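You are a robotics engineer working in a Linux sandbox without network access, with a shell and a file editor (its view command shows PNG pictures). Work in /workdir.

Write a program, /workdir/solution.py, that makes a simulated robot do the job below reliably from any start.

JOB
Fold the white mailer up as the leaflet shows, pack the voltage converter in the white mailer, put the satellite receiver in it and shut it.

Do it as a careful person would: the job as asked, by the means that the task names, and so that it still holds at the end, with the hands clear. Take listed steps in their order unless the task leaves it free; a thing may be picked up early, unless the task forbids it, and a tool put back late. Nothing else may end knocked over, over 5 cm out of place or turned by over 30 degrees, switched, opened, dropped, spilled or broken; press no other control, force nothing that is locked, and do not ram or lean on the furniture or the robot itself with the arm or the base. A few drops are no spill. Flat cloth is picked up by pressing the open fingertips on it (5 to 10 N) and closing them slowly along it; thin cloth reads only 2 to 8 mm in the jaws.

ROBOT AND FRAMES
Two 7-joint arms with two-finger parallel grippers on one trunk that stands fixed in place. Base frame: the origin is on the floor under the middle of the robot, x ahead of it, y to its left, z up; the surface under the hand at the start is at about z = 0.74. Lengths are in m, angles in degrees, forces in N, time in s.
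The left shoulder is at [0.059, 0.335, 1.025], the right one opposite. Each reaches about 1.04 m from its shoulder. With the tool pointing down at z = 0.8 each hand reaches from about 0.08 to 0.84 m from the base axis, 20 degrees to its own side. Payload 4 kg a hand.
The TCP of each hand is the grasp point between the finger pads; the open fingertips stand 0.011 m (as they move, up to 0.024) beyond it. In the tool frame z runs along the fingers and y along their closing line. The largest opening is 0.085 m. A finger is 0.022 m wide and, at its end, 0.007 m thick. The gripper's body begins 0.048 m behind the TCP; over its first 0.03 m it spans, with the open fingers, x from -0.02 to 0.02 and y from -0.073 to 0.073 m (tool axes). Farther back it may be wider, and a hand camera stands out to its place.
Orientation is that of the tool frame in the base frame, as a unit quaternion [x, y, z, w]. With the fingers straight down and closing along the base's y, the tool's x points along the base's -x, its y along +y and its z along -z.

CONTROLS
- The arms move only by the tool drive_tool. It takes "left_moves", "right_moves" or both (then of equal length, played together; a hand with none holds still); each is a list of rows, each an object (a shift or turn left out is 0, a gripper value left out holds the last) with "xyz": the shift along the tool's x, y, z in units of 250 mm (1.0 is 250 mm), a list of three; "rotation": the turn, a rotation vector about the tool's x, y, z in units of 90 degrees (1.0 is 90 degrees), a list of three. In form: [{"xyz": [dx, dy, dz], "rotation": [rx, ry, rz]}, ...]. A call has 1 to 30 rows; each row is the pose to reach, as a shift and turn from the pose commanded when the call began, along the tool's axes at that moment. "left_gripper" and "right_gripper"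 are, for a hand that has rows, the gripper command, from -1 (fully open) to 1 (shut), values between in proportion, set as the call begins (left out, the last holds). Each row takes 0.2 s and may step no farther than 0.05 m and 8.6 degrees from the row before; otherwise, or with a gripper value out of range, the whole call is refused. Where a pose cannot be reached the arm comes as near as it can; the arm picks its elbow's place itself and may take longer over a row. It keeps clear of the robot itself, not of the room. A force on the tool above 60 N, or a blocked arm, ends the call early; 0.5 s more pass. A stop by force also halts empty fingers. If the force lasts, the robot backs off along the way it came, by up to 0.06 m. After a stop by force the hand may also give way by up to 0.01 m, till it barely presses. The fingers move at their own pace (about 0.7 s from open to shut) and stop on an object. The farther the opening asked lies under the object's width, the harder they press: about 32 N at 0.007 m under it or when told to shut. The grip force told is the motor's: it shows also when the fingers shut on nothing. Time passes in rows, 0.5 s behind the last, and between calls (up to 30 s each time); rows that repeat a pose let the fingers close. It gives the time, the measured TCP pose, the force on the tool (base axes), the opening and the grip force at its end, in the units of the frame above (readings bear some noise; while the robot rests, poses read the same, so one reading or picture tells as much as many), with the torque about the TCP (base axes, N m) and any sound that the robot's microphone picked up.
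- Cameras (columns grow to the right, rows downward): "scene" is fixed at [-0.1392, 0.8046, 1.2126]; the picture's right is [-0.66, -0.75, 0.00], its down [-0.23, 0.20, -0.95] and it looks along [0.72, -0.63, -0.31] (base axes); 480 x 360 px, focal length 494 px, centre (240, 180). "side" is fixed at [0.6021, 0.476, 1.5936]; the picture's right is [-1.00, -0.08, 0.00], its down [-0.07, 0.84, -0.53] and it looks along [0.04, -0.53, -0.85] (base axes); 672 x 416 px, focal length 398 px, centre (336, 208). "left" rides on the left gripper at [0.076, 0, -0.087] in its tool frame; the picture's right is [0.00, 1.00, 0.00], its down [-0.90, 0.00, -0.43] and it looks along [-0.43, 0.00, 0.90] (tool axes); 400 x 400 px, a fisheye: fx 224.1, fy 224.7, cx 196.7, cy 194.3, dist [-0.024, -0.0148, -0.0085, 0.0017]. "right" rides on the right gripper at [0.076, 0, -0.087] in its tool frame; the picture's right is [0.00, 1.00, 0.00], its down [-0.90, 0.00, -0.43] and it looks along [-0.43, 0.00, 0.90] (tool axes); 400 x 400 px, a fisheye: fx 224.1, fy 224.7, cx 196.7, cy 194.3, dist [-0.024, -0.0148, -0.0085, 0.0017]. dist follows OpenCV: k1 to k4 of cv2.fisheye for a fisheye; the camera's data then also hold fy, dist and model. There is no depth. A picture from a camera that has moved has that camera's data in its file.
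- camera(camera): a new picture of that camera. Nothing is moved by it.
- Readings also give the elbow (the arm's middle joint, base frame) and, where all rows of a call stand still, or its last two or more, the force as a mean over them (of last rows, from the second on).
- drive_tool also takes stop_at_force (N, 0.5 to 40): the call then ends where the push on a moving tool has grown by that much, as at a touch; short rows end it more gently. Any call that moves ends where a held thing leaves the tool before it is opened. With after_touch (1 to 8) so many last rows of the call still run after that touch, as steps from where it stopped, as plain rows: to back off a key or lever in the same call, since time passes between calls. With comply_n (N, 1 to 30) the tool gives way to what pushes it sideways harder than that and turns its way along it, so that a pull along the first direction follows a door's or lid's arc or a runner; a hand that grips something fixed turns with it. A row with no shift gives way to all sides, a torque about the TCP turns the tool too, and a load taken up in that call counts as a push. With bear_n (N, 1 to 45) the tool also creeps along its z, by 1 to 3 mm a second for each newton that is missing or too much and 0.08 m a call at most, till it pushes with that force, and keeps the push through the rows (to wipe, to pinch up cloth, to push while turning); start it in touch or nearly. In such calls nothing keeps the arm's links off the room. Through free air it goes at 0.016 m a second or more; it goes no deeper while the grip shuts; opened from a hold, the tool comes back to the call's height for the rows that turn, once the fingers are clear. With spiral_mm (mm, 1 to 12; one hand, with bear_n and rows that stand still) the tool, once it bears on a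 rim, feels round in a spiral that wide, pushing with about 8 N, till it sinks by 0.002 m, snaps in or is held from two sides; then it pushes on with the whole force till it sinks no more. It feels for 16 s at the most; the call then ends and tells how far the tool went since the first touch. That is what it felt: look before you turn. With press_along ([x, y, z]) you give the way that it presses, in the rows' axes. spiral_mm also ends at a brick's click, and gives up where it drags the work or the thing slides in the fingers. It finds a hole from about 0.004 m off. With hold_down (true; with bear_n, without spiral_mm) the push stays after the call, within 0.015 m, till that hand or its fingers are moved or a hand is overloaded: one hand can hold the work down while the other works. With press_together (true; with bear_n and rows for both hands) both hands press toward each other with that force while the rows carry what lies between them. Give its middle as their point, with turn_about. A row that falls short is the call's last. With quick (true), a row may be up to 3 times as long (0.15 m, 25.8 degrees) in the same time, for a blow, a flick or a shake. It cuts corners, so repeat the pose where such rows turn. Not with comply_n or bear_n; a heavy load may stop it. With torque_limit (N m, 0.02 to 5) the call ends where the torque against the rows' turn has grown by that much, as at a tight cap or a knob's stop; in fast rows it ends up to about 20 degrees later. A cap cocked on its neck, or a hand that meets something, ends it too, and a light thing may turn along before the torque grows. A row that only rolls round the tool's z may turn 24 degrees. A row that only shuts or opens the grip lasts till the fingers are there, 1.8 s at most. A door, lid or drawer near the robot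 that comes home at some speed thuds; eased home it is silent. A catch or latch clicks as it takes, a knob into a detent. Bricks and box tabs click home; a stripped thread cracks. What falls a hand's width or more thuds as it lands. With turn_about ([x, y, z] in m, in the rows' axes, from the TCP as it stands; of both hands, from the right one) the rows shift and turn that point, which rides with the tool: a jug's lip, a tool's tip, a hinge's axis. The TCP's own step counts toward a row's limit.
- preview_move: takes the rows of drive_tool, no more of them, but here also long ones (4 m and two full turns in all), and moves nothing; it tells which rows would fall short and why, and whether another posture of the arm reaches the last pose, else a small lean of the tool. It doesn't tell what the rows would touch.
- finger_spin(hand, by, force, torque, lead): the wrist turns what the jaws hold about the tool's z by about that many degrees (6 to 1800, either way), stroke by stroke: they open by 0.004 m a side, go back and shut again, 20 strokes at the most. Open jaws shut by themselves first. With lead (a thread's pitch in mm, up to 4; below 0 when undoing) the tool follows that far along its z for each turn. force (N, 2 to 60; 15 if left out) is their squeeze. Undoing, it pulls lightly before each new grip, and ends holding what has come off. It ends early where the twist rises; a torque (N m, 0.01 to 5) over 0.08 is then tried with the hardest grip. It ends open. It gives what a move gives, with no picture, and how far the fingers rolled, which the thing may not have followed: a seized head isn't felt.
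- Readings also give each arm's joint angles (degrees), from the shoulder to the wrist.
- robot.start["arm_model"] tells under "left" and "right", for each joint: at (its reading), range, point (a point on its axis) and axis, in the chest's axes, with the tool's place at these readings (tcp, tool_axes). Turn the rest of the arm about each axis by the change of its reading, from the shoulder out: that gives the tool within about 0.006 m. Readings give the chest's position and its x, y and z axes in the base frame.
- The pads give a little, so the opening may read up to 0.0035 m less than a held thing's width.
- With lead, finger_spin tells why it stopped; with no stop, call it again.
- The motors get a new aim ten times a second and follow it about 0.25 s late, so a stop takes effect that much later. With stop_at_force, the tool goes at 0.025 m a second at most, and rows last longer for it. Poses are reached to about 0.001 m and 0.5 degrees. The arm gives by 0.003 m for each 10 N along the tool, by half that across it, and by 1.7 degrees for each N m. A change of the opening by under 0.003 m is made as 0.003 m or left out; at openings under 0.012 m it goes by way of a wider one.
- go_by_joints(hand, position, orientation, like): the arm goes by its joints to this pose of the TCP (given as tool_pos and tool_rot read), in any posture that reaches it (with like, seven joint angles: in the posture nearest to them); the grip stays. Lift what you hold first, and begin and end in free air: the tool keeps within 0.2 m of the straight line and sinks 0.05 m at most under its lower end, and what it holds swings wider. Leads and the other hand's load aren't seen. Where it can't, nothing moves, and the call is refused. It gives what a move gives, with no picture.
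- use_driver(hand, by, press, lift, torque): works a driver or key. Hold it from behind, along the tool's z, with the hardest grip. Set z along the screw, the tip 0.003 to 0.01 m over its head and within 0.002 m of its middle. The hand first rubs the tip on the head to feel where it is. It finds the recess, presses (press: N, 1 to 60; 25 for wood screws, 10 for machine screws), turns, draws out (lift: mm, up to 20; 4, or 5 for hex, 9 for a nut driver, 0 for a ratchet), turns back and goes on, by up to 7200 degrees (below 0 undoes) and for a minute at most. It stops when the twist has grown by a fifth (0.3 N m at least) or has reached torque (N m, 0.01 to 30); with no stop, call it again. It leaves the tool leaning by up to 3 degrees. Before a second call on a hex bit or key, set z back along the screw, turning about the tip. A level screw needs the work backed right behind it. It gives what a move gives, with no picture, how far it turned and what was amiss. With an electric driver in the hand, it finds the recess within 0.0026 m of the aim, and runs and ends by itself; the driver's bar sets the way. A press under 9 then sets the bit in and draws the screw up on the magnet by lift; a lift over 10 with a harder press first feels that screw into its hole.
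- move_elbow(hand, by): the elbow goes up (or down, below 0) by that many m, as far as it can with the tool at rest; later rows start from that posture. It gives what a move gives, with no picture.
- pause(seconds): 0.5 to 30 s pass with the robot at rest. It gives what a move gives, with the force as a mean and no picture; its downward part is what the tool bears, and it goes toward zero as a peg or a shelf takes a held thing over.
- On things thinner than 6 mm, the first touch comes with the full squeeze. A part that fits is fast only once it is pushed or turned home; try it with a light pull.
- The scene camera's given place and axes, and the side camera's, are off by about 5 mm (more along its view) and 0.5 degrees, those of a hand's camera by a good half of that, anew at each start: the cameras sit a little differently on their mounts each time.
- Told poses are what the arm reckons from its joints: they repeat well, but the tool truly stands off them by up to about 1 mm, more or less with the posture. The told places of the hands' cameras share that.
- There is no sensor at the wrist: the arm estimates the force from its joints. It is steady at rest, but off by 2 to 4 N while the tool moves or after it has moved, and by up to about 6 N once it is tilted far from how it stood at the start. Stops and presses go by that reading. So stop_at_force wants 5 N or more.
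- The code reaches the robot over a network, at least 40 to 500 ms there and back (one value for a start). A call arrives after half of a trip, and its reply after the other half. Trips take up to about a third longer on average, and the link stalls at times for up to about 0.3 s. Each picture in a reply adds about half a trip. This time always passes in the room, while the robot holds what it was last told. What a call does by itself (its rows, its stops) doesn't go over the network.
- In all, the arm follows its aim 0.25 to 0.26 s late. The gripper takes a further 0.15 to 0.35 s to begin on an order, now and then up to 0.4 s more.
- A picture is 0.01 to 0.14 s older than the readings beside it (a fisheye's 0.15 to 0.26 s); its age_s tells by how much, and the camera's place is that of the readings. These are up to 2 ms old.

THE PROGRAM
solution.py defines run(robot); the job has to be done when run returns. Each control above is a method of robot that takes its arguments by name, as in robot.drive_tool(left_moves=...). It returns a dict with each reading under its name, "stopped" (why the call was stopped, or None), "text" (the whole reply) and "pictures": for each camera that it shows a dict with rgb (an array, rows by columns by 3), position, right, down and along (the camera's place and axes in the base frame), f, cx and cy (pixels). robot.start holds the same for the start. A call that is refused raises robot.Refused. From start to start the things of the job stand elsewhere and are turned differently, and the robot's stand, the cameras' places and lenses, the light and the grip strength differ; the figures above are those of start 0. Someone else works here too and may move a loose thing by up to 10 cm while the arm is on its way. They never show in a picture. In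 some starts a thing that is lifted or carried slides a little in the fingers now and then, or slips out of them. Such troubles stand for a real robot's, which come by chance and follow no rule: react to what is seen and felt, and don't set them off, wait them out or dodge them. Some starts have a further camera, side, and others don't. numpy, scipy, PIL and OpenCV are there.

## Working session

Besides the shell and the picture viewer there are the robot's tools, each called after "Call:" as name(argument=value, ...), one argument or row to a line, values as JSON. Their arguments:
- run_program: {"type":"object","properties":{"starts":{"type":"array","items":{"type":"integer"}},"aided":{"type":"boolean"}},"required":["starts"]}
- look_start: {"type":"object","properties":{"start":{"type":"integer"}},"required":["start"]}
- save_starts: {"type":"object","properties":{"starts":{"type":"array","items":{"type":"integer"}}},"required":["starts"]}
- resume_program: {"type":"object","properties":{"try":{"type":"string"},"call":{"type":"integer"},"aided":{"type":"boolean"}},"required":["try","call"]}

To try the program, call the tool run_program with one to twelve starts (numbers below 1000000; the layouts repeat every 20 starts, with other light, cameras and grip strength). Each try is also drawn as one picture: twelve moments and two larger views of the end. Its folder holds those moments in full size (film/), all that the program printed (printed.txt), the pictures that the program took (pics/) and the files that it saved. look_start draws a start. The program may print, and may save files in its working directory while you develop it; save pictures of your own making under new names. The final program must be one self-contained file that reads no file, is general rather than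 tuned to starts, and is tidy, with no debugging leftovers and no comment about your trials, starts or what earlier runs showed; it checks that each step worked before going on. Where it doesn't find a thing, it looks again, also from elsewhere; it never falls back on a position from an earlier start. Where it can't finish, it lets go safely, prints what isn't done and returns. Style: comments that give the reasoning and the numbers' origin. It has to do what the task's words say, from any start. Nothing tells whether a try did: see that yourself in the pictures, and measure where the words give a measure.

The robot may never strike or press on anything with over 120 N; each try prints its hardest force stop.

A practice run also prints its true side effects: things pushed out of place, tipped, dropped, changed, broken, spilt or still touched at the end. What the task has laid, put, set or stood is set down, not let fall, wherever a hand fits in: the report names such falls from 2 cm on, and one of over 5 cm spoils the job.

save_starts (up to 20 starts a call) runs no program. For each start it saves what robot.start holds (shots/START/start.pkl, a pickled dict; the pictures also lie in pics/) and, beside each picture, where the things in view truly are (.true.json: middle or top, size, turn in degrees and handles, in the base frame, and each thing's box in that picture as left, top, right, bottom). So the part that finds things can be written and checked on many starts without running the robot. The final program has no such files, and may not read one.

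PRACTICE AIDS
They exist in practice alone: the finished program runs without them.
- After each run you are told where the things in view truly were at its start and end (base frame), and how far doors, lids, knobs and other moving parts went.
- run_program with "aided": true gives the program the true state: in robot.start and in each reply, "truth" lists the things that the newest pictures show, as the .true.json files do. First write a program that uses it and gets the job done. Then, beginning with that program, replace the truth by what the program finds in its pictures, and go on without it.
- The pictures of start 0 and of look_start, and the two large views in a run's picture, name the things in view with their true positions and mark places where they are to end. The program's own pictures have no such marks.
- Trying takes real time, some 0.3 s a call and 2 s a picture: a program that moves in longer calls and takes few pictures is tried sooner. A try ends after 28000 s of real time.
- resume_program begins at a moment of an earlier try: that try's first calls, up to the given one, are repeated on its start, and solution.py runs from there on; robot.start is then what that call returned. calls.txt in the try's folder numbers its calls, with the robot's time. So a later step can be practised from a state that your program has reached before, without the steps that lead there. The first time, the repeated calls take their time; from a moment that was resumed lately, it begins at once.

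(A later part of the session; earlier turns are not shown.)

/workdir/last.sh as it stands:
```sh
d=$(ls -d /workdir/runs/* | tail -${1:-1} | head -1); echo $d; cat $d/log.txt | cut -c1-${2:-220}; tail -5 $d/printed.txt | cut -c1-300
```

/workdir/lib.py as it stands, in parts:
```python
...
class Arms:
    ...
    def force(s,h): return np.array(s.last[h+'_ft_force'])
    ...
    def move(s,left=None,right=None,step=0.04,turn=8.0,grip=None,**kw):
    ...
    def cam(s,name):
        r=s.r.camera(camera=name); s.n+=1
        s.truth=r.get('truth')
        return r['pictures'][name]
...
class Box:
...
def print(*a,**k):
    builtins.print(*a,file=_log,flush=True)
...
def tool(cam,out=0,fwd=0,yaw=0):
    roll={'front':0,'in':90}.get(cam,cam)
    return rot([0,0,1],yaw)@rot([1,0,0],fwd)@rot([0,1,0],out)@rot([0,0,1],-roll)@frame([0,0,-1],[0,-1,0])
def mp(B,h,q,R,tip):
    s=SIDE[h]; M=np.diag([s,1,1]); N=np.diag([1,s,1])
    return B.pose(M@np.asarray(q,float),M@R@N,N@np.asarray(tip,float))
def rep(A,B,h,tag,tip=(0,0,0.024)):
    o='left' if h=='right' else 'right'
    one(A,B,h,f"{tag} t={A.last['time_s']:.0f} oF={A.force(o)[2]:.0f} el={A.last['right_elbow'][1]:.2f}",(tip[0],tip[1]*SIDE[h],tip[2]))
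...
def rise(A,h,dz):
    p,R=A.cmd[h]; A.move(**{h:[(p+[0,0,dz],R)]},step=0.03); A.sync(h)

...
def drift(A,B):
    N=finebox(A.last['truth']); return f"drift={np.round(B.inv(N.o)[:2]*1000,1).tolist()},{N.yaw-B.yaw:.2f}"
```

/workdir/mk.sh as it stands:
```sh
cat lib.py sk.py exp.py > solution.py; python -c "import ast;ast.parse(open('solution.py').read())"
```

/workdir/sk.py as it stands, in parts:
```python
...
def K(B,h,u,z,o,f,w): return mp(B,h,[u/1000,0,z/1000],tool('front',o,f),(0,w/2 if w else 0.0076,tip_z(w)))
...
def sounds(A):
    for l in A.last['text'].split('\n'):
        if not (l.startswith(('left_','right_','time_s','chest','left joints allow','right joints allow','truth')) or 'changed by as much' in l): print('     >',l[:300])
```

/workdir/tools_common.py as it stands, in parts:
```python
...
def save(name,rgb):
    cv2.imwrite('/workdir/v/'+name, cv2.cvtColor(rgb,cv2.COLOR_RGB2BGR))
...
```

```bash
cd /workdir && for r in 034 035 036 037 038 039 040; do echo == $r; grep -h "IW=" runs/${r}_start4/log.txt | sed -E 's/M\[[^]]*\] [-0-9.]+ tilt[0-9]+//; s/ el=[-0-9.]+//; s/ (LFE|LBE|RLW|LLW|L)=[-0-9.]+//g' | cut -c1-200; done
```

```text
== 034
[6] rise lag=1.0 t=169 oF=38 tip=[196.2, -0.2, 63.7] F=[1.0, -2.6, 0.5]  RIW=14.2 RWT=19.4 ROW=15.9 FW=92.6 BW=92.6 RBE=86.8
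[9] rise lag=1.4 t=181 oF=38 tip=[195.8, 0.4, 64.1] F=[1.5, -0.7, 0.2]  RIW=10.1 RWT=17.0 ROW=20.7 FW=92.6 BW=92.6 RBE=87.1
[11] 80 t=188 oF=39 tip=[122.5, 0.1, 109.5] F=[12.5, -0.3, 1.6]  RIW=10.4 RWT=19.3 LOW=1.1 FW=92.6 BW=92.7 ROW=54.8 RFE=88.4
[12] behind t=191 oF=38 tip=[278.8, 0.9, 44.7] F=[-0.6, -1.5, 0.9]  LOW=0.8 FW=92.6 BW=92.7 RIW=1.3 RWT=7.7 ROW=25.1
[13] 170 t=196 oF=40 tip=[57.7, 1.1, 80.6] F=[12.9, -2.4, 18.4]  RIW=-5.6 RWT=0.6 ROW=70.7 RBE=88.8 RFE=88.8 FW=92.6 BW=92.7 LOW=0.6
[14] 220 t=198 oF=1 STOP tip=[48.4, 0.3, 40.7] F=[-1.6, -0.6, -0.8]  RIW=1.2 RWT=7.5 FW=68.9 RFE=88.4 BW=67.1 ROW=28.3 RBE=86.1
[15] w=0.0364 t=200 oF=2 tip=[61.9, 0.0, 26.5] F=[-0.9, -1.1, 0.9]  RIW=8.9 RWT=14.9 RFE=88.3 FW=68.8 RBE=86.0 BW=66.3 ROW=11.0
[16] w=0.0256 t=201 oF=2 tip=[75.1, 0.3, 22.5] F=[-1.7, -1.5, 3.9]  RIW=22.8 RWT=21.2 FW=68.7 RFE=88.2 BW=65.4 RBE=86.0
[17] w=0.0199 t=203 oF=2 tip=[80.1, 0.6, 25.5] F=[-2.2, -1.9, 11.6]  RIW=42.0 RWT=8.4 FW=68.7 RFE=88.2 BW=65.4 RBE=86.0
== 035
[10] rise lag=2.6 t=168 oF=40 tip=[200.4, 0.0, 45.4] F=[3.3, -1.4, 2.2]  RIW=16.8 RWT=27.5 BW=92.5 FW=92.6 ROW=0.6
[12] 30 t=173 oF=39 tip=[193.8, 0.3, 50.1] F=[0.9, -2.3, 0.4]  RIW=18.5 RWT=32.2 BW=92.4 FW=92.6 ROW=8.5
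[13] 70 t=175 oF=39 tip=[133.1, 0.7, 103.3] F=[2.3, -1.4, 0.9]  RIW=15.2 RWT=29.6 BW=92.4 FW=92.6 ROW=50.4
[14] 170 t=179 oF=40 tip=[51.4, 1.0, 74.9] F=[-1.5, 0.0, 4.8]  RWT=59.1 RIW=21.8 ROW=88.1 RBE=89.4 RFE=89.4 BW=91.7 FW=92.6
[15] 220 t=181 oF=40 tip=[48.0, 0.7, 34.3] F=[-1.6, -1.4, 2.9]  RIW=51.7 RWT=78.6 ROW=87.7 RFE=89.4 RBE=89.4 FW=91.3 BW=91.3
[16] w=0.036 t=182 oF=41 tip=[61.2, 1.0, 26.0] F=[-4.3, -1.9, 1.0]  RIW=68.6 RWT=79.1 ROW=87.7 RFE=89.4 RBE=89.4 FW=91.3 BW=91.3
[17] w=0.0223 t=183 oF=41 tip=[74.1, 0.8, 20.9] F=[-5.0, -0.8, -0.2]  RIW=90.3 ROW=88.8 RWT=75.5 RFE=89.4 RBE=89.4 FW=91.4 BW=91.4
[18] w=0.0096 t=184 oF=40 tip=[84.6, 0.8, 20.1] F=[-0.7, -1.2, 5.8]  RIW=110.8 ROW=90.0 RWT=69.2 RFE=89.5 RBE=89.5 FW=91.4 BW=91.4
== 036
[1] down w=0.0092 t=185 oF=40 tip=[89.5, 0.7, 20.5] F=[1.0, -3.7, 13.8]  RIW=111.0 ROW=90.0 RWT=69.1 RFE=89.5 RBE=89.5 FW=91.4 BW=91.4
[2] down w=0.0092 t=186 oF=40 tip=[89.4, 0.7, 20.5] F=[2.0, -3.7, 18.0]  RIW=111.1 ROW=90.0 RWT=69.0 RFE=89.5 RBE=89.5 FW=91.4 BW=91.4
[3] down w=0.0092 t=187 oF=40 tip=[89.4, 0.8, 20.5] F=[3.5, -5.1, 24.3]  RIW=111.1 ROW=90.0 RWT=68.9 RFE=89.5 RBE=89.5 FW=91.4 BW=91.4
[4] down w=0.0092 t=188 oF=40 tip=[89.4, 0.8, 20.5] F=[5.0, -5.9, 30.9]  RIW=111.1 ROW=90.0 RWT=68.9 RFE=89.5 RBE=89.5 FW=91.4 BW=91.4
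[5] open w=0.0204 t=191 oF=41 tip=[89.4, 1.0, 20.4] F=[-0.3, -2.6, 1.5]  RIW=104.8 ROW=89.7 RWT=67.7 RFE=89.5 RBE=89.5 FW=91.4 BW=91.4
[6] open w=0.0408 t=193 oF=41 tip=[90.4, 1.4, 20.6] F=[-0.4, -1.7, 0.5]  ROW=89.1 RIW=95.2 RWT=65.3 RFE=89.5 RBE=89.5 FW=91.4 BW=91.4
== 037
[1] open w=0.0223 t=187 oF=40 tip=[89.8, 0.5, 20.9] F=[-1.5, -1.8, 0.7]  RIW=103.2 ROW=89.6 RWT=68.2 FW=91.4 BW=91.4
[2] up w=0.0221 t=188 oF=40 tip=[91.9, 0.3, 78.3] F=[-1.6, -1.1, 0.6]  RWT=62.9 RIW=79.5 ROW=87.9 FW=91.5 BW=91.5
[4] over w=0.0 t=191 oF=40 tip=[90.7, -0.0, 67.8] F=[-1.9, -0.8, 3.4]  RWT=61.7 RIW=73.3 ROW=87.4 FW=91.5 BW=91.5
[5] z65 w=0.0 t=192 oF=40 tip=[90.5, 0.1, 67.5] F=[-0.6, -2.7, 10.1]  RWT=62.8 RIW=69.3 ROW=87.1 FW=91.5 BW=91.5
[6] z62 w=0.0 t=193 oF=40 tip=[90.8, -0.1, 66.9] F=[1.4, -3.7, 16.7]  RWT=66.0 RIW=62.9 ROW=86.8 FW=91.5 BW=91.5
[7] z59 w=0.0 t=194 oF=40 tip=[90.6, -0.1, 66.4] F=[2.1, -4.1, 20.7]  RWT=70.4 RIW=57.5 ROW=86.6 FW=91.4 BW=91.4
[8] z56 w=0.0 t=195 oF=40 tip=[90.0, 0.2, 65.5] F=[2.9, -5.1, 25.0]  RWT=80.7 RIW=53.8 ROW=86.8 FW=91.4 BW=91.4
[9] off w=0.0 t=196 oF=40 tip=[92.2, 0.3, 78.0] F=[-0.0, -0.5, -0.7]  RWT=77.1 RIW=56.0 ROW=86.7 FW=91.4 BW=91.4
[11] in w=0.04 t=199 oF=40 tip=[86.5, 0.3, 7.9] F=[-2.6, -1.5, -0.5]  ROW=88.6 RIW=94.5 RWT=66.9 FW=91.4 BW=91.4
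[12] sq w=0.0223 t=200 oF=40 tip=[90.5, 0.1, 10.1] F=[-3.1, -1.2, -1.3]  ROW=89.6 RIW=107.4 RWT=66.6 FW=91.4 BW=91.4
[13] sq w=0.0144 t=202 oF=40 tip=[91.9, -0.0, 10.1] F=[-3.1, -2.5, 0.1]  ROW=90.1 RIW=112.4 RWT=67.4 FW=91.4 BW=91.4
[14] sq w=0.0092 t=203 oF=40 tip=[89.4, 0.2, 10.3] F=[-4.8, -3.6, -0.3]  RIW=112.5 ROW=90.1 RWT=67.5 FW=91.4 BW=91.4
[15] open w=0.0304 t=205 oF=40 tip=[91.6, 0.2, 9.6] F=[-2.1, -2.3, 0.4]  ROW=89.6 RIW=104.2 RWT=66.9 FW=91.4 BW=91.4
== 038
[1] lifted w=0.0504 t=184 oF=3 STOP tip=[72.7, 1.0, 31.7] F=[-1.8, -1.5, 2.0]  RIW=49.3 RWT=79.7 ROW=87.6 RFE=89.0 RBE=89.0 FW=81.4 BW=81.4
[2] lifted w=0.0504 t=185 oF=-2 tip=[72.6, 0.8, 31.8] F=[-1.5, -1.5, 2.4]  RIW=48.8 RWT=79.8 ROW=87.6 RFE=89.0 RBE=89.0 FW=81.4 BW=81.4
[3] sq w=0.0336 t=186 oF=-2 tip=[79.6, 0.0, 25.0] F=[-0.8, -1.8, 1.2]  RIW=70.1 RWT=78.5 ROW=88.6 RFE=89.8 RBE=89.8 FW=81.4 BW=81.4
[4] sq w=0.0244 t=187 oF=-2 tip=[84.3, -0.0, 20.5] F=[-0.9, -1.2, 2.7]  RIW=83.9 ROW=88.9 RWT=77.6 RFE=89.6 RBE=89.6 FW=81.5 BW=81.5
[5] sq w=0.0187 t=189 oF=-2 tip=[88.5, -0.2, 16.2] F=[-1.6, -1.9, 1.9]  RIW=92.5 ROW=89.1 RWT=76.7 RFE=89.3 RBE=89.3 FW=81.6 BW=81.7
[6] sq w=0.0168 t=191 oF=-2 tip=[90.3, -0.1, 14.7] F=[-0.7, -1.9, 3.8]  RIW=97.1 ROW=89.3 RWT=74.4 RFE=89.5 RBE=89.5 FW=81.6 BW=81.7
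[7] sq w=0.0144 t=192 oF=-2 tip=[90.9, -0.1, 14.8] F=[-1.4, -1.6, 5.2]  RIW=103.3 ROW=89.5 RWT=71.0 RFE=89.5 RBE=89.5 FW=81.6 BW=81.7
[8] sq w=0.0092 t=193 oF=-2 tip=[90.8, -0.2, 14.6] F=[0.1, -1.6, 5.6]  RIW=110.6 ROW=89.9 RWT=69.5 RFE=89.5 RBE=89.5 FW=81.7 BW=81.7
[9] open w=0.0307 t=195 oF=-2 tip=[90.8, -0.4, 14.6] F=[-0.7, -1.4, 0.9]  RIW=92.0 ROW=88.7 RWT=65.2 RFE=89.2 RBE=89.2 FW=80.2 BW=80.2
== 039
== 040
[2] 0.0115 w=0.012 t=197 oF=-2 tip=[90.9, -0.4, 14.6] F=[-0.5, -1.3, 0.8]  RIW=109.3 ROW=89.8 RWT=67.7 RFE=89.8 RBE=89.8 FW=81.0 BW=81.0
[4] 0.0105 w=0.0103 t=200 oF=-2 tip=[90.9, -0.4, 14.6] F=[-0.8, -1.3, 0.8]  RIW=113.0 ROW=90.0 RWT=65.4 RFE=89.7 RBE=89.7 FW=81.2 BW=81.1
[6] 0.0095 w=0.0092 t=204 oF=-2 tip=[91.0, -0.4, 14.6] F=[-1.0, -1.2, 0.8]  RIW=115.4 ROW=90.2 RWT=64.3 RFE=89.9 RBE=89.9 FW=81.1 BW=81.0
[8] 0.0085 w=0.0092 t=209 oF=-2 tip=[91.0, -0.4, 14.7] F=[-1.0, -1.3, 0.7]  RIW=116.7 ROW=90.3 RWT=63.0 RFE=89.9 RBE=89.9 FW=81.0 BW=81.0
[10] 0.0075 w=0.0092 t=213 oF=-2 tip=[91.0, -0.5, 14.7] F=[-1.1, -1.5, 0.7]  RIW=116.4 ROW=90.2 RWT=63.3 RFE=89.8 RBE=89.8 FW=80.9 BW=80.9
[11] open w=0.0208 t=214 oF=-2 tip=[91.1, -0.5, 14.8] F=[-1.3, -1.4, 0.9]  RIW=107.1 ROW=89.4 RWT=59.8 RFE=89.4 RBE=89.4 FW=80.8 BW=80.8
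```

```bash
cd /workdir && sed -n 60,80p runs/042_start4/calls.txt | cut -c1-100; cat > exp.py <<'E'
def run(robot):
    A=Arms(robot); B=Box(0.3690,0.0885,-97.1)
    h='left'; tip=(0,0.0076,0.024)
    print(drift(A,B))
    go=lambda P,**k:A.move(**{h:[K(B,h,*q) for q in P]},**k)
    go([(150,88,5,8,0),(125,100,5,8,0),(105,105,10,8,0),(85,102,12,8,0),(72,92,10,8,0),(66,80,5,8,0),(66,72,0,8,0)],step=0.008); rep(A,B,h,'180',tip)
    go([(82,71,0,8,0)],step=0.005); rep(A,B,h,'corner',tip)
    go([(82,64,0,8,0),(80,60,0,8,0)],step=0.003); rep(A,B,h,'press',tip)
    go([(76,57,0,8,0)],step=0.002); rep(A,B,h,'iron',tip)
    go([(73,55,0,8,0)],step=0.002); rep(A,B,h,'iron',tip)
    go([(74,62,0,8,0),(73,67,0,8,0)],step=0.003); rep(A,B,h,'unload',tip)
    for z in (60,56,53,50):
        go([(73,z,0,8,0)],step=0.002); rep(A,B,h,f'z{z}',tip)
    go([(73,68,0,8,0)],step=0.004); rep(A,B,h,'unload',tip)
    print(drift(A,B))
E
./mk.sh
```

```text
60 155.8 s drive_tool
61 157.0 s drive_tool
62 159.1 s drive_tool
63 160.5 s drive_tool
64 161.7 s drive_tool
65 163.1 s drive_tool
66 164.3 s drive_tool
67 166.5 s drive_tool
68 171.7 s drive_tool
69 173.7 s drive_tool
70 174.9 s drive_tool
71 176.1 s drive_tool
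72 177.3 s drive_tool
73 179.3 s drive_tool
74 181.3 s drive_tool
75 181.5 s camera
76 181.7 s camera
```

Call:
resume_program(
  try="042_start4",
  call=67,
  aided=true,
)

```text
start 4: the program ran to its end; ended at 184 s after 11 calls; force stops 0; side effects: pm box right back ear is still touched; pm box left inner is still touched; pm box right front ear is still touched; picture: runs/043_start4/film.png
truly, at the start (base frame, m): white mailer middle [0.368, 0.089, 0.741], turned -97.0 degrees; voltage converter middle [0.596, -0.269, 0.761], turned 116.0 degrees; white mailer inside top [0.372, 0.088, 0.743], turned -97.0 degrees; satellite receiver middle [0.512, -0.311, 0.761], turned 116.0 degrees; small work board middle [0.554, -0.29, 0.746], turned 116.0 degrees; white mailer back wall middle [0.452, 0.078, 0.741], turned to -0.0 degrees (shut 90.0, open 0.0); white mailer lid middle [0.534, 0.068, 0.741], turned to -0.0 degrees (shut 90.0, open 0.0); white mailer left back ear middle [0.464, 0.192, 0.741], turned to 0.0 degrees (shut 90.0, open 0.0); white mailer right back ear middle [0.437, -0.034, 0.741], turned to 0.0 degrees (shut 90.0, open 0.0); white mailer left lid wing middle [0.547, 0.172, 0.741], turned to 0.0 degrees (shut 90.0, open 0.0); white mailer right lid wing middle [0.522, -0.035, 0.741], turned to 0.0 degrees (shut 90.0, open 0.0); white mailer left outer wall middle [0.383, 0.212, 0.741], turned to -0.0 degrees (shut 90.0, open 0.0); white mailer right outer wall middle [0.353, -0.034, 0.741], turned to -0.0 degrees (shut 90.0, open 0.0); white mailer tuck flap middle [0.613, 0.059, 0.741], turned to -0.0 degrees (shut 90.0, open 0.0); white mailer front wall middle [0.285, 0.099, 0.741], turned to 0.0 degrees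 (shut 90.0, open 0.0); white mailer left wall top middle [0.387, 0.246, 0.741], turned to 0.0 degrees (shut 90.0, open 0.0)
truly, at the end (base frame, m): white mailer middle [0.369, 0.088, 0.741], turned -96.0 degrees; voltage converter middle [0.596, -0.269, 0.761], turned 116.0 degrees; white mailer inside top [0.373, 0.088, 0.743], turned -96.0 degrees; satellite receiver middle [0.512, -0.311, 0.761], turned 116.0 degrees; white mailer left inner wall middle [0.378, 0.167, 0.805], turned to 103.7 degrees (shut 90.0, open 0.0); white mailer left wall top middle [0.381, 0.197, 0.804], turned to 5.5 degrees (shut 90.0, open 0.0); white mailer right front ear middle [0.33, 0.008, 0.77], turned to 105.2 degrees (shut 90.0, open 0.0); white mailer right back ear middle [0.389, 0.001, 0.77], turned to 102.9 degrees (shut 90.0, open 0.0); white mailer left outer wall middle [0.38, 0.189, 0.771], turned to 75.5 degrees (shut 90.0, open 0.0); white mailer left lid wing middle [0.432, 0.186, 0.855], turned to -1.5 degrees (shut 90.0, open 0.0); white mailer left front ear middle [0.35, 0.181, 0.77], turned to 89.0 degrees (shut 90.0, open 0.0); white mailer left back ear middle [0.408, 0.175, 0.77], turned to 89.0 degrees (shut 90.0, open 0.0); white mailer right outer wall middle [0.355, -0.035, 0.742], turned to 0.0 degrees (shut 90.0, open 0.0); white mailer right lid wing middle [0.408, -0.021, 0.855], turned to 0.6 degrees (shut 90.0, open 0.0); white mailer front wall middle [0.317, 0.094, 0.772], turned to 92.1 degrees (shut 90.0, open 0.0); white mailer lid middle [0.42, 0.083, 0.855], turned to -1.4 degrees (shut 90.0, open 0.0)
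truly, parts that move: white mailer back wall turns from 90 (shut) to 0 (open) degrees: -0 at the start, -0 to 92.6 on the way, 92.1 at the end; white mailer lid turns from 90 (shut) to 0 (open) degrees: -0 at the start, -3.3 to 0.9 on the way, -1.4 at the end; white mailer left back ear turns from 90 (shut) to 0 (open) degrees: 0 at the start, 0 to 106.9 on the way, 89 at the end; white mailer right back ear turns from 90 (shut) to 0 (open) degrees: 0 at the start, 0 to 102.9 on the way, 102.9 at the end; white mailer left lid wing turns from 90 (shut) to 0 (open) degrees: 0 at the start, -3 to 0 on the way, -1.5 at the end; white mailer right lid wing turns from 90 (shut) to 0 (open) degrees: 0 at the start, 0 to 1.4 on the way, 0.6 at the end; white mailer left outer wall turns from 90 (shut) to 0 (open) degrees: -0 at the start, -0 to 100.4 on the way, 75.5 at the end; white mailer right outer wall turns from 90 (shut) to 0 (open) degrees: -0 at the start, -0 to -0 on the way, 0 at the end
```

```bash
cd /workdir && cat > short.sh <<'E'
./last.sh ${1:-1} 400 | sed -E 's/M\[[^]]*\] [-0-9.]+ tilt0//; s/ el=[-0-9.]+//; s/ (RLW|LLW|L)=-?[0-3]\.[0-9]//g' | cut -c1-${2:-210}
E
chmod +x short.sh; ./short.sh
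```

```text
/workdir/runs/043_start4
drift=[0.4, 0.4],0.65
[1] 180 t=171 oF=18 tip=[-66.7, 0.2, 73.7] F=[-1.5, 2.7, 4.9]  LIW=77.7 LWT=14.0 RFE=104.4 RBE=102.1 LOW=84.0 LFE=89.3 LBE=89.3 FW=92.5
[2] corner t=172 oF=18 tip=[-81.4, -0.2, 72.0] F=[1.5, 0.8, 3.9]  LIW=86.4 LWT=11.8 RFE=104.8 RBE=102.5 LOW=76.7 LFE=89.3 LBE=89.0 FW=92.5 BW=92.3
[3] press t=174 oF=18 tip=[-80.0, -0.2, 64.6] F=[-1.8, -0.8, 15.8]  LWT=11.7 LIW=109.1 RFE=104.8 RBE=102.5 LOW=77.3 LFE=89.0 LBE=89.0 FW=92.1 BW=92.1
[4] iron t=175 oF=18 tip=[-76.5, 0.4, 63.4] F=[-3.1, -0.4, 19.8]  LIW=109.2 LWT=11.7 RFE=104.8 RBE=102.5 LOW=77.4 LFE=89.0 LBE=89.0 FW=92.1 BW=92.1
[5] iron t=176 oF=18 tip=[-73.1, 0.7, 62.5] F=[-2.8, 0.8, 20.1]  LIW=110.0 LWT=11.0 RFE=104.8 RBE=102.5 LOW=77.6 LFE=89.0 LBE=89.0 FW=92.1 BW=92.1
[6] unload t=178 oF=18 tip=[-73.6, -0.3, 67.3] F=[0.5, -0.4, 1.6]  LIW=102.9 LWT=7.3 RFE=105.0 RBE=102.7 LOW=76.8 LFE=89.0 LBE=89.0 FW=92.1
[7] z60 t=179 oF=18 tip=[-73.3, 0.1, 62.7] F=[0.3, -1.2, 10.5]  LIW=111.9 LWT=8.6 RFE=105.0 RBE=102.7 LOW=77.5 LFE=89.0 LBE=89.0 FW=92.1 BW=92.1
[8] z56 t=180 oF=18 tip=[-73.2, 0.1, 62.4] F=[-0.8, -2.5, 19.0]  LIW=112.1 LWT=8.6 RFE=105.0 RBE=102.7 LOW=77.6 LFE=89.0 LBE=89.0 FW=92.1 BW=92.1
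[9] z53 t=181 oF=18 tip=[-72.7, 0.0, 62.0] F=[-1.4, -3.3, 26.3]  LIW=112.3 LWT=8.6 RFE=105.0 RBE=102.8 LOW=77.8 LFE=89.0 LBE=89.1 FW=92.1 BW=92.1
[10] z50 t=182 oF=17 tip=[-72.2, 0.1, 61.6] F=[-1.2, -3.6, 33.9]  LIW=112.6 LWT=8.6 RFE=105.0 RBE=102.7 LOW=78.1 LFE=89.1 LBE=89.1 FW=92.1 BW=92.1
[11] unload t=184 oF=18 tip=[-73.0, -0.6, 67.7] F=[-0.1, -0.1, 2.2]  LIW=103.8 LWT=5.5 RFE=105.1 RBE=102.9 LOW=75.5 LFE=89.0 LBE=89.0 FW=92.1
drift=[0.3, 0.4],0.57
```

```bash
cd /workdir && tail -8 runs/035_start4/calls.txt; cat runs/035_start4/log.txt | cut -c1-200 | head -30; cat ikm.py | head -60; sed -n 1,60p plan.py
```

```text
75 180.9 s drive_tool
76 181.9 s drive_tool
77 182.9 s drive_tool
78 184.0 s drive_tool
79 184.1 s camera
80 184.3 s camera
81 184.5 s camera
82 184.8 s camera
[1] 0.026 w=0.0404 t=148 oF=2 el=-0.23 tip=[-74.3, 4.3, 36.5] F=[2.1, -0.0, 27.0] M[0.369, 0.088, 0.741] -97.0 tilt0 LBE=105.5 LFE=107.2 LLW=-0.6 BW=92.6 FW=92.6 L=-3.8 RLW=1.4
[2] 0.026 w=0.0413 t=150 oF=2 el=-0.23 tip=[-74.4, 4.5, 36.3] F=[0.7, -1.4, 38.7] M[0.369, 0.088, 0.741] -97.0 tilt0 LBE=105.4 LFE=107.1 LLW=-0.6 BW=92.6 FW=92.6 L=-4.1 RLW=1.4
[3] 0.03 w=0.0413 t=151 oF=2 el=-0.23 tip=[-74.4, 4.5, 36.3] F=[1.2, -1.0, 34.4] M[0.369, 0.088, 0.741] -97.0 tilt0 LBE=105.5 LFE=107.1 LLW=-0.6 BW=92.6 FW=92.6 L=-4.0 RLW=1.4
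[4] 0.03 w=0.0413 t=154 oF=2 el=-0.23 tip=[-74.4, 4.5, 36.2] F=[1.6, -1.0, 41.2] M[0.369, 0.088, 0.741] -97.0 tilt0 LBE=105.5 LFE=107.1 LLW=-0.6 BW=92.6 FW=92.6 L=-4.1 RLW=1.4
[5] 0.034 w=0.0415 t=155 oF=2 el=-0.23 tip=[-74.3, 4.4, 36.1] F=[2.2, 2.1, 33.8] M[0.369, 0.088, 0.741] -97.0 tilt0 LBE=105.6 LFE=107.2 LLW=-0.6 BW=92.5 FW=92.5 L=-4.4 RLW=1.4
[6] 0.034 w=0.042 t=157 oF=2 el=-0.23 tip=[-74.0, 4.4, 35.8] F=[2.0, 1.2, 39.1] M[0.369, 0.088, 0.741] -97.0 tilt0 LBE=105.6 LFE=107.3 LLW=-0.6 BW=92.5 FW=92.6 L=-4.7 RLW=1.4
travel {'right': 1} 158.4 [[36.0, 28.0, 4.0, 127.0, -6.0, 25.0, 147.0]]
[9] push lag=5.4 d=-6.5 t=162 oF=40 el=-0.19 tip=[217.9, 0.7, 0.0] F=[9.2, 0.1, 7.3] M[0.369, 0.088, 0.741] -97.0 tilt0 LBE=105.7 LFE=107.4 LLW=-0.6 BW=92.5 FW=92.6 L=-4.8
[10] rise lag=2.6 t=168 oF=40 el=-0.20 tip=[200.4, 0.0, 45.4] F=[3.3, -1.4, 2.2] M[0.369, 0.088, 0.741] -97.0 tilt0 LBE=105.8 LFE=107.4 RIW=16.8 RWT=27.5 LLW=-0.6 BW=92.5 FW=92.6 L=-4.8 ROW=0.6 RLW=1.
[12] 30 t=173 oF=39 el=-0.19 tip=[193.8, 0.3, 50.1] F=[0.9, -2.3, 0.4] M[0.369, 0.089, 0.741] -97.0 tilt0 LBE=106.1 LFE=108.0 RIW=18.5 RWT=32.2 LLW=-0.6 BW=92.4 FW=92.6 ROW=8.5 L=-4.6 RLW=1.4
[13] 70 t=175 oF=39 el=-0.18 tip=[133.1, 0.7, 103.3] F=[2.3, -1.4, 0.9] M[0.369, 0.089, 0.741] -97.0 tilt0 LBE=106.1 LFE=108.1 RIW=15.2 RLW=1.4 RWT=29.6 LLW=-0.6 BW=92.4 FW=92.6 ROW=50.4 L=-4.6
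[14] 170 t=179 oF=40 el=-0.28 tip=[51.4, 1.0, 74.9] F=[-1.5, 0.0, 4.8] M[0.369, 0.089, 0.741] -97.0 tilt0 RWT=59.1 RIW=21.8 LBE=105.8 LFE=108.0 ROW=88.1 RBE=89.4 RFE=89.4 RLW=-2.7 LLW=-0.6 BW=91.7 FW=
[15] 220 t=181 oF=40 el=-0.09 tip=[48.0, 0.7, 34.3] F=[-1.6, -1.4, 2.9] M[0.369, 0.089, 0.741] -97.0 tilt0 RIW=51.7 RWT=78.6 ROW=87.7 RFE=89.4 LFE=108.3 RBE=89.4 LBE=105.5 LLW=-0.6 RLW=-1.4 FW=91.3 BW
[16] w=0.036 t=182 oF=41 el=-0.09 tip=[61.2, 1.0, 26.0] F=[-4.3, -1.9, 1.0] M[0.369, 0.089, 0.741] -97.0 tilt0 RIW=68.6 RWT=79.1 ROW=87.7 RFE=89.4 RBE=89.4 LFE=108.3 LBE=105.5 LLW=-0.6 RLW=-1.4 FW=91.
[17] w=0.0223 t=183 oF=41 el=-0.09 tip=[74.1, 0.8, 20.9] F=[-5.0, -0.8, -0.2] M[0.369, 0.089, 0.741] -97.0 tilt0 RIW=90.3 ROW=88.8 RWT=75.5 RFE=89.4 RBE=89.4 LFE=108.4 LBE=105.5 LLW=-0.6 RLW=-1.4 FW=9
[18] w=0.0096 t=184 oF=40 el=-0.09 tip=[84.6, 0.8, 20.1] F=[-0.7, -1.2, 5.8] M[0.369, 0.089, 0.741] -97.0 tilt0 RIW=110.8 ROW=90.0 RWT=69.2 RFE=89.5 RBE=89.5 LFE=108.4 LBE=105.5 LLW=-0.6 RLW=-1.4 FW=9
import numpy as np, builtins
src=open('lib.py').read().replace("_log=open('log.txt','w')","_log=None")
exec(src); print=builtins.print
class Sim:
    def __init__(s,h,q,gain=0.0,pw=3,W=None):
        s.h=h; s.a=Arm(MODEL,h); s.q=np.array(q,float); s.gain=gain; s.pw=pw; s.W=np.ones(7) if W is None else np.array(W,float)
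    def step(s,p,R):
        a=s.a; mid=a.rng.mean(1); half=(a.rng[:,1]-a.rng[:,0])/2
        for k in range(3):
            p0,R0,pts,axs=a.fk(s.q)
            e=np.r_[p-p0,0.3*Rot.from_matrix(R@R0.T).as_rotvec()]
            J=np.r_[np.cross(axs,p0-pts).T,0.3*axs.T]
            Ji=(s.W[:,None]*J.T)@np.linalg.inv(J@(s.W[:,None]*J.T)+1e-6*np.eye(6))
            g=-s.gain*((s.q-mid)/half)**s.pw*(k==0)
            s.q=s.q+np.degrees(Ji@e+(np.eye(7)-Ji@J)@g)
    def go(s,pose):
        p0,R0,_,_=s.a.fk(s.q)
        class A: cmd={s.h:(p0,R0)}
        sw,tw=swing_twist(A,s.h,pose)
        n=int(np.ceil(max(np.linalg.norm(pose[0]-p0)/0.02,np.hypot(np.degrees(np.linalg.norm(sw)),tw)/5)+1e-6))
        for k in range(1,n+1): s.step(p0+(pose[0]-p0)*k/n,Rot.from_rotvec(sw*k/n).as_matrix()@R0@rot([0,0,1],tw*k/n))
        return s.q
    def elbow(s): return s.a.fk(s.q)[2][3]
if __name__=='__main__':
    P=(([0.06,0.03,0.0],tool('front',35)),([0.13,0.07,0.02],tool('front',45)),([0.05,0.03,0.02],tool('front',45,18)),([0.13,-0.07,0.02],tool('front',15)),([0.18,0,0.0],tool('front',3)),([0.09,0,0.06],tool('front',30)),([0.09,0,0.0],tool('front',0)))
    D={('right',0.37):[[-35,23,-58,93,20,75,154],[-8,49,-49,119,22,9,134],[-19,54,-56,119,26,11,140],[-3,46,-39,135,23,-27,146],[13,26,-34,128,10,20,128],[16,31,-25,117,19,34,127],[-10,34,-51,121,4,19,144],[30,38,-24,104,21,43,115]],
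       ('left',0.37):[[-17,13,-8,91,2,76,158],[-37,49,-53,126,7,18,170],[-57,65,-67,115,21,36,170],[-46,54,-55,139,43,-8,153],[-39,29,-62,139,29,24,135],[-26,32,-48,128,38,34,131],[-50,43,-72,127,23,30,148],[-3,33,-41,122,36,38,116]],
       ('right',0.5):[[-24,13,-18,91,4,76,155],[-8,56,-45,95,6,27,157],[-18,60,-53,94,11,30,161],[-15,57,-51,112,33,-2,146],[2,37,-38,108,17,33,135],[7,43,-30,95,24,47,134],[-11,46,-50,98,11,35,148],[22,48,-26,82,22,55,127]],
       ('left',0.5):[[-45,18,-47,90,13,78,146],[-34,60,-59,100,23,36,158],[-47,75,-74,89,30,52,163],[-47,73,-74,115,62,22,138],[-39,51,-72,117,49,47,123],[-30,53,-63,104,53,58,127],[-42,61,-78,103,41,50,137],[-15,53,-60,99,53,61,116]]}
    for (h,x),Q in D.items():
        B=Box(x,0.08,-90); B.o[2]+=0.06
        for i,(q,R) in enumerate(P):
            S=Sim(h,Q[i]); r=S.go(mp(B,h,q,R,(0,0,0.024)))
            print(h,x,np.round(r-Q[i+1]).astype(int).tolist(),np.round(Sim(h,Q[i+1]).elbow(),3))
# offline geometry: panel model, clearances, drawing, IK
import numpy as np, cv2, pickle
from scipy.spatial.transform import Rotation as Rot
import model
from model import rotm, box, corners, EDGES, tip_z
def hand_boxes(w):
    b=model.hand_boxes(w)
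    b['wrist']=box([0,0,-0.225],[0.04,0.04,0.08])
    b['cam']=box([0.083,0,-0.100],[0.014,0.015,0.015],rotm([0,1,0],-25.5))
    b['mount']=box([-0.045,0,-0.115],[0.015,0.02,0.02])
    b['vision']=box([0.05,0,-0.16],[0.022,0.047,0.014])
    return b
H=0.0015
def mirror(poly): return [(-a,b) for a,b in poly]
P={}  # name: parent,pivot,axis,poly
P['floor']=(None,None,None,[(-.093,-.054),(.093,-.054),(.093,.054),(-.093,.054)])
P['F']=('floor',(0,-.054),(-1,0,0),[(-.09,-.054),(.09,-.054),(.09,-.1145),(-.09,-.1145)])
P['B']=('floor',(0,.054),(1,0,0),[(-.09,.054),(.09,.054),(.09,.115),(-.09,.115)])
P['L']=('B',(0,.115),(1,0,0),[(-.082,.115),(.082,.115),(.082,.2195),(-.082,.2195)])
P['T']=('L',(0,.2195),(1,0,0),[(-.077,.2195),(.077,.2195),(.077,.255),(.071,.268),(.058,.274),(-.058,.274),(-.071,.268),(-.077,.255)])
for s,n in ((1,'r'),(-1,'l')):
    m=(lambda p:p) if s>0 else mirror; ax=(0,-s,0)
    P[n+'O']=('floor',(s*.0934,0),ax,m([(.0934,-.054),(.1543,-.054),(.1543,.054),(.0934,.054)]))
    P[n+'T']=(n+'O',(s*.1543,0),ax,m([(.1543,-.052),(.161,-.052),(.161,.052),(.1543,.052)]))
    P[n+'I']=(n+'T',(s*.161,0),ax,m([(.161,-.051),(.219,-.048),(.219,.048),(.161,.051)]))
    for t,e in ((-1,'F'),(1,'B')):
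        P[n+e]=(e,(s*.09,0),ax,m([(.09,t*.057),(.139,t*.057),(.139,t*.097),(.115,t*.112),(.09,t*.112)]))
    P[n+'W']=('L',(s*.082,0),ax,m([(.082,.117),(.095,.120),(.11,.130),(.123,.144),(.134,.160),(.134,.194),(.082,.212)]))
def samples(poly,d=0.004):
    poly=np.array(poly); pts=[]
    for a,b in zip(poly,np.roll(poly,-1,0)):
        n=max(1,int(np.linalg.norm(b-a)/0.002)); pts+=[a+(b-a)*k/n for k in range(n)]
    lo,hi=poly.min(0),poly.max(0); c=(poly*1e5).astype(np.int32)
    pts+=[(x,y) for x in np.arange(lo[0],hi[0],d) for y in np.arange(lo[1],hi[1],d) if cv2.pointPolygonTest(c,(x*1e5,y*1e5),False)>0]
    pts=np.array(pts); return np.c_[pts,np.full(len(pts),H)]
S={n:samples(p[3]) for n,p in P.items()}
def tf(n,ang):
    par,piv,ax,_=P[n]
    if par is None: return np.eye(3),np.zeros(3)
    R0,t0=tf(par,ang); R=rotm(ax,ang.get(n,0)); c=np.array([*piv,H])
    return R0@R,R0@(c-R@c)+t0
def panel_pts(ang):
    out={}
    for n in P:
        R,t=tf(n,ang); out[n]=S[n]@R.T+t
    return out
def sdf(b,pts):
    c,h,R=b; q=np.abs((pts-c)@R)-h
_hp={}
def hand_pts(w):
    k=round(w,4)
    if k not in _hp:
        out={}
        for n,(c,h,R) in hand_boxes(w).items():
            g=[np.linspace(-x,x,max(2,int(2*x/0.006)+1)) for x in h]
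            G=np.stack(np.meshgrid(*g),-1).reshape(-1,3); G=G[(np.abs(np.abs(G)-h)<1e-9).any(1)]
            if n in('wrist','base2'):
                r=np.hypot(G[:,0],G[:,1]); G[:,:2]*=np.minimum(1,h[0]/np.maximum(r,1e-9))[:,None]
            out[n]=G@R.T+c
```

```bash
cd /workdir && cat > exp.py <<'E'
def run(robot):
    A=Arms(robot); B=Box(0.3690,0.0885,-97.1)
    h='right'; tip=(0,0,0.024)
    print(drift(A,B))
    T=lambda v,z,f:mp(B,h,[0.090,v/1000,z/1000],tool('front',0,f),tip)
    go=lambda P,**k:A.move(**{h:[T(*q) for q in P]},**k)
    go([(0,20,8),(10,24,20),(25,30,35),(32,32,45)],grip={h:0.016},step=0.008,turn=4); rep(A,B,h,'lean',tip); print(A.last['right_joint angles'],A.last['right_elbow'])
    A.cam('side'); A.cam('scene')
    go([(34,28,45)]*3,grip={h:0.0105}); rep(A,B,h,f'w={A.last[h+"_grip_width"]}',tip)
    for z in (22,18,15,12,9,6,3):
        go([(34,z,45)],step=0.002); rep(A,B,h,f'z{z}',tip); sounds(A)
        if A.force(h)[2]>40: break
    A.cam('side'); A.cam('scene'); A.cam('right'); A.cam('left')
    go([(34,20,45),(34,20,45),(34,20,45),(25,40,40),(10,80,30)],grip={h:0.03},step=0.01); rep(A,B,h,'off',tip); sounds(A)
    rise(A,'left',0.05); rise(A,'left',0.02); rep(A,B,h,'released',tip); sounds(A)
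    print(drift(A,B))
E
./mk.sh
```

```text
(no output)
```

Call:
resume_program(
  try="035_start4",
  call=78,
  aided=true,
)

```text
start 4: the program ran to its end; ended at 203 s after 17 calls; force stops 0; side effects: none; picture: runs/044_start4/film.png
truly, at the start (base frame, m): white mailer middle [0.368, 0.089, 0.741], turned -97.0 degrees; voltage converter middle [0.596, -0.269, 0.761], turned 116.0 degrees; white mailer inside top [0.372, 0.088, 0.743], turned -97.0 degrees; satellite receiver middle [0.512, -0.311, 0.761], turned 116.0 degrees; small work board middle [0.554, -0.29, 0.746], turned 116.0 degrees; white mailer back wall middle [0.452, 0.078, 0.741], turned to -0.0 degrees (shut 90.0, open 0.0); white mailer lid middle [0.534, 0.068, 0.741], turned to -0.0 degrees (shut 90.0, open 0.0); white mailer left back ear middle [0.464, 0.192, 0.741], turned to 0.0 degrees (shut 90.0, open 0.0); white mailer right back ear middle [0.437, -0.034, 0.741], turned to 0.0 degrees (shut 90.0, open 0.0); white mailer left lid wing middle [0.547, 0.172, 0.741], turned to 0.0 degrees (shut 90.0, open 0.0); white mailer right lid wing middle [0.522, -0.035, 0.741], turned to 0.0 degrees (shut 90.0, open 0.0); white mailer left outer wall middle [0.383, 0.212, 0.741], turned to -0.0 degrees (shut 90.0, open 0.0); white mailer right outer wall middle [0.353, -0.034, 0.741], turned to -0.0 degrees (shut 90.0, open 0.0); white mailer tuck flap middle [0.613, 0.059, 0.741], turned to -0.0 degrees (shut 90.0, open 0.0); white mailer front wall middle [0.285, 0.099, 0.741], turned to 0.0 degrees (shut 90.0, open 0.0); white mailer left wall top middle [0.387, 0.246, 0.741], turned to 0.0 degrees (shut 90.0, open 0.0)
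truly, at the end (base frame, m): white mailer middle [0.367, 0.091, 0.741], turned -97.0 degrees; voltage converter middle [0.596, -0.269, 0.761], turned 116.0 degrees; white mailer inside top [0.371, 0.091, 0.743], turned -97.0 degrees; satellite receiver middle [0.512, -0.311, 0.761], turned 116.0 degrees; white mailer right wall top middle [0.357, 0.002, 0.804], turned to 69.4 degrees (shut 90.0, open 0.0); white mailer right lid wing middle [0.408, -0.019, 0.855], turned to -1.4 degrees (shut 90.0, open 0.0); white mailer left lid wing middle [0.432, 0.189, 0.855], turned to -0.6 degrees (shut 90.0, open 0.0); white mailer right inner wall middle [0.357, 0.006, 0.775], turned to 109.5 degrees (shut 90.0, open 0.0); white mailer right outer wall middle [0.356, -0.001, 0.772], turned to 89.9 degrees (shut 90.0, open 0.0); white mailer right front ear middle [0.327, 0.005, 0.77], turned to 89.5 degrees (shut 90.0, open 0.0); white mailer left front ear middle [0.349, 0.185, 0.77], turned to 86.7 degrees (shut 90.0, open 0.0); white mailer left back ear middle [0.408, 0.179, 0.77], turned to 86.3 degrees (shut 90.0, open 0.0); white mailer lid middle [0.42, 0.085, 0.855], turned to -1.4 degrees (shut 90.0, open 0.0); white mailer front wall middle [0.315, 0.098, 0.772], turned to 91.3 degrees (shut 90.0, open 0.0); white mailer tuck flap middle [0.42, 0.085, 0.934], turned to -0.0 degrees (shut 90.0, open 0.0); white mailer left outer wall middle [0.382, 0.214, 0.742], turned to 0.0 degrees (shut 90.0, open 0.0)
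truly, parts that move: white mailer back wall turns from 90 (shut) to 0 (open) degrees: -0 at the start, -0 to 95.5 on the way, 91.4 at the end; white mailer lid turns from 90 (shut) to 0 (open) degrees: -0 at the start, -4.8 to 13.8 on the way, -1.4 at the end; white mailer left back ear turns from 90 (shut) to 0 (open) degrees: 0 at the start, -2.7 to 169.6 on the way, 86.3 at the end; white mailer right back ear turns from 90 (shut) to 0 (open) degrees: 0 at the start, -1.1 to 168.7 on the way, 89.5 at the end; white mailer left lid wing turns from 90 (shut) to 0 (open) degrees: 0 at the start, -0.6 to 0 on the way, -0.6 at the end; white mailer right lid wing turns from 90 (shut) to 0 (open) degrees: 0 at the start, -2.7 to 9.1 on the way, -1.4 at the end; white mailer left outer wall turns from 90 (shut) to 0 (open) degrees: -0 at the start, -0 to 0.1 on the way, 0 at the end; white mailer right outer wall turns from 90 (shut) to 0 (open) degrees: -0 at the start, -0 to 90.1 on the way, 89.9 at the end
```

```bash
cd /workdir && ./short.sh
```

```text
/workdir/runs/044_start4
drift=[-0.8, -0.5],0.01
[1] lean t=189 oF=40 tip=[90.3, 31.9, 30.2] F=[-2.9, -5.4, 0.6]  RIW=108.6 ROW=89.8 RBE=89.5 RWT=67.2 LFE=108.4 LBE=105.5 RFE=89.5 FW=91.4 BW=91.4
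[88.4, 47.6, 19.2, 122.9, 82.3, 30.7, 17.8] [0.0741, -0.0179, 1.3069]
[4] w=0.0108 t=190 oF=40 tip=[89.8, 33.4, 25.8] F=[-2.1, -6.0, 0.8]  RBE=89.6 RIW=111.6 ROW=90.0 RWT=67.6 LFE=108.4 LBE=105.5 RFE=89.6 FW=91.4 BW=91.4
[5] z22 t=192 oF=40 tip=[90.0, 33.9, 22.5] F=[-1.6, -5.5, 7.7]  RBE=89.6 RIW=112.0 ROW=90.1 RWT=67.7 LFE=108.5 LBE=105.5 RFE=89.6 FW=91.4 BW=91.4
[6] z18 t=193 oF=40 tip=[89.9, 33.9, 21.9] F=[-0.7, -6.6, 16.4]  RBE=89.6 RIW=111.6 ROW=90.0 RWT=68.1 LFE=108.5 LBE=105.6 RFE=89.6 FW=91.4 BW=91.4
[7] z15 t=194 oF=40 tip=[89.7, 33.7, 21.4] F=[-1.0, -8.2, 21.8]  RBE=89.5 RIW=110.8 ROW=90.0 RWT=68.6 LFE=108.5 LBE=105.6 RFE=89.5 FW=91.4 BW=91.4
[8] z12 t=195 oF=40 tip=[89.9, 33.4, 21.0] F=[0.4, -9.0, 28.9]  RBE=89.5 RIW=109.9 ROW=89.9 RWT=69.3 LFE=108.5 LBE=105.6 RFE=89.5 FW=91.4 BW=91.4
[9] z9 t=196 oF=40 tip=[89.7, 33.2, 20.7] F=[1.3, -9.4, 33.9]  RBE=89.5 RIW=109.0 ROW=89.9 RWT=70.0 LFE=108.5 LBE=105.6 RFE=89.5 FW=91.4 BW=91.4
[10] z6 t=197 oF=40 tip=[89.2, 32.9, 20.0] F=[2.5, -9.9, 41.1]  RBE=89.5 RIW=108.4 ROW=89.8 RWT=70.6 LFE=108.5 LBE=105.6 RFE=89.5 FW=91.4 BW=91.4
[15] off t=201 oF=40 tip=[90.5, 10.1, 78.1] F=[-1.4, -2.4, -0.9]  RWT=69.5 LFE=108.5 LBE=105.6 RIW=109.4 ROW=89.8 RFE=89.5 FW=91.4 BW=91.4
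   STOPPED: stopped in row 2 (left hand): the held thing left the tool; the commanded pose is now the measured one
[17] released t=203 oF=0 tip=[90.3, 10.2, 77.8] F=[-1.2, -2.3, -1.0]  RWT=69.4 RIW=109.5 ROW=89.9 RFE=89.5 LFE=86.7 LBE=86.3 FW=91.3 BW=91.4
drift=[-2.6, -2.0],0.14
```

```bash
cd /workdir && ls runs/044_start4/ runs/044_start4/pics | head -40; cat runs/044_start4/calls.txt | tail -18; python - <<'E'
from PIL import Image
import glob
fs=sorted(glob.glob('/workdir/runs/044_start4/pics/*.png'))[-4:]
print(fs)
ims=[Image.open(f).convert('RGB') for f in fs]
ims=[i.resize((int(i.width*600/i.height),600),Image.LANCZOS) for i in ims]
W=Image.new('RGB',(ims[0].width+ims[1].width,1200))
W.paste(ims[0],(0,0));W.paste(ims[1],(ims[0].width,0));W.paste(ims[2],(0,600));W.paste(ims[3],(600,600)); W.save('/workdir/v/a.png')
E
```

```text
runs/044_start4/:
calls.txt
film
film.png
log.txt
pics
printed.txt
solution.py

runs/044_start4/pics:
107_side.json
107_side.png
108_scene.json
108_scene.png
116_side.json
116_side.png
117_scene.json
117_scene.png
118_right.json
118_right.png
119_left.json
119_left.png
78 184.0 s drive_tool
79 188.8 s drive_tool
80 188.9 s camera
81 189.2 s camera
82 190.5 s drive_tool
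83 191.7 s drive_tool
84 192.7 s drive_tool
85 193.8 s drive_tool
86 194.8 s drive_tool
87 195.8 s drive_tool
88 196.9 s drive_tool
89 197.0 s camera
90 197.2 s camera
91 197.4 s camera
92 197.6 s camera
93 200.9 s drive_tool
94 201.9 s drive_tool
95 202.7 s drive_tool
['/workdir/runs/044_start4/pics/116_side.png', '/workdir/runs/044_start4/pics/117_scene.png', '/workdir/runs/044_start4/pics/118_right.png', '/workdir/runs/044_start4/pics/119_left.png']
```

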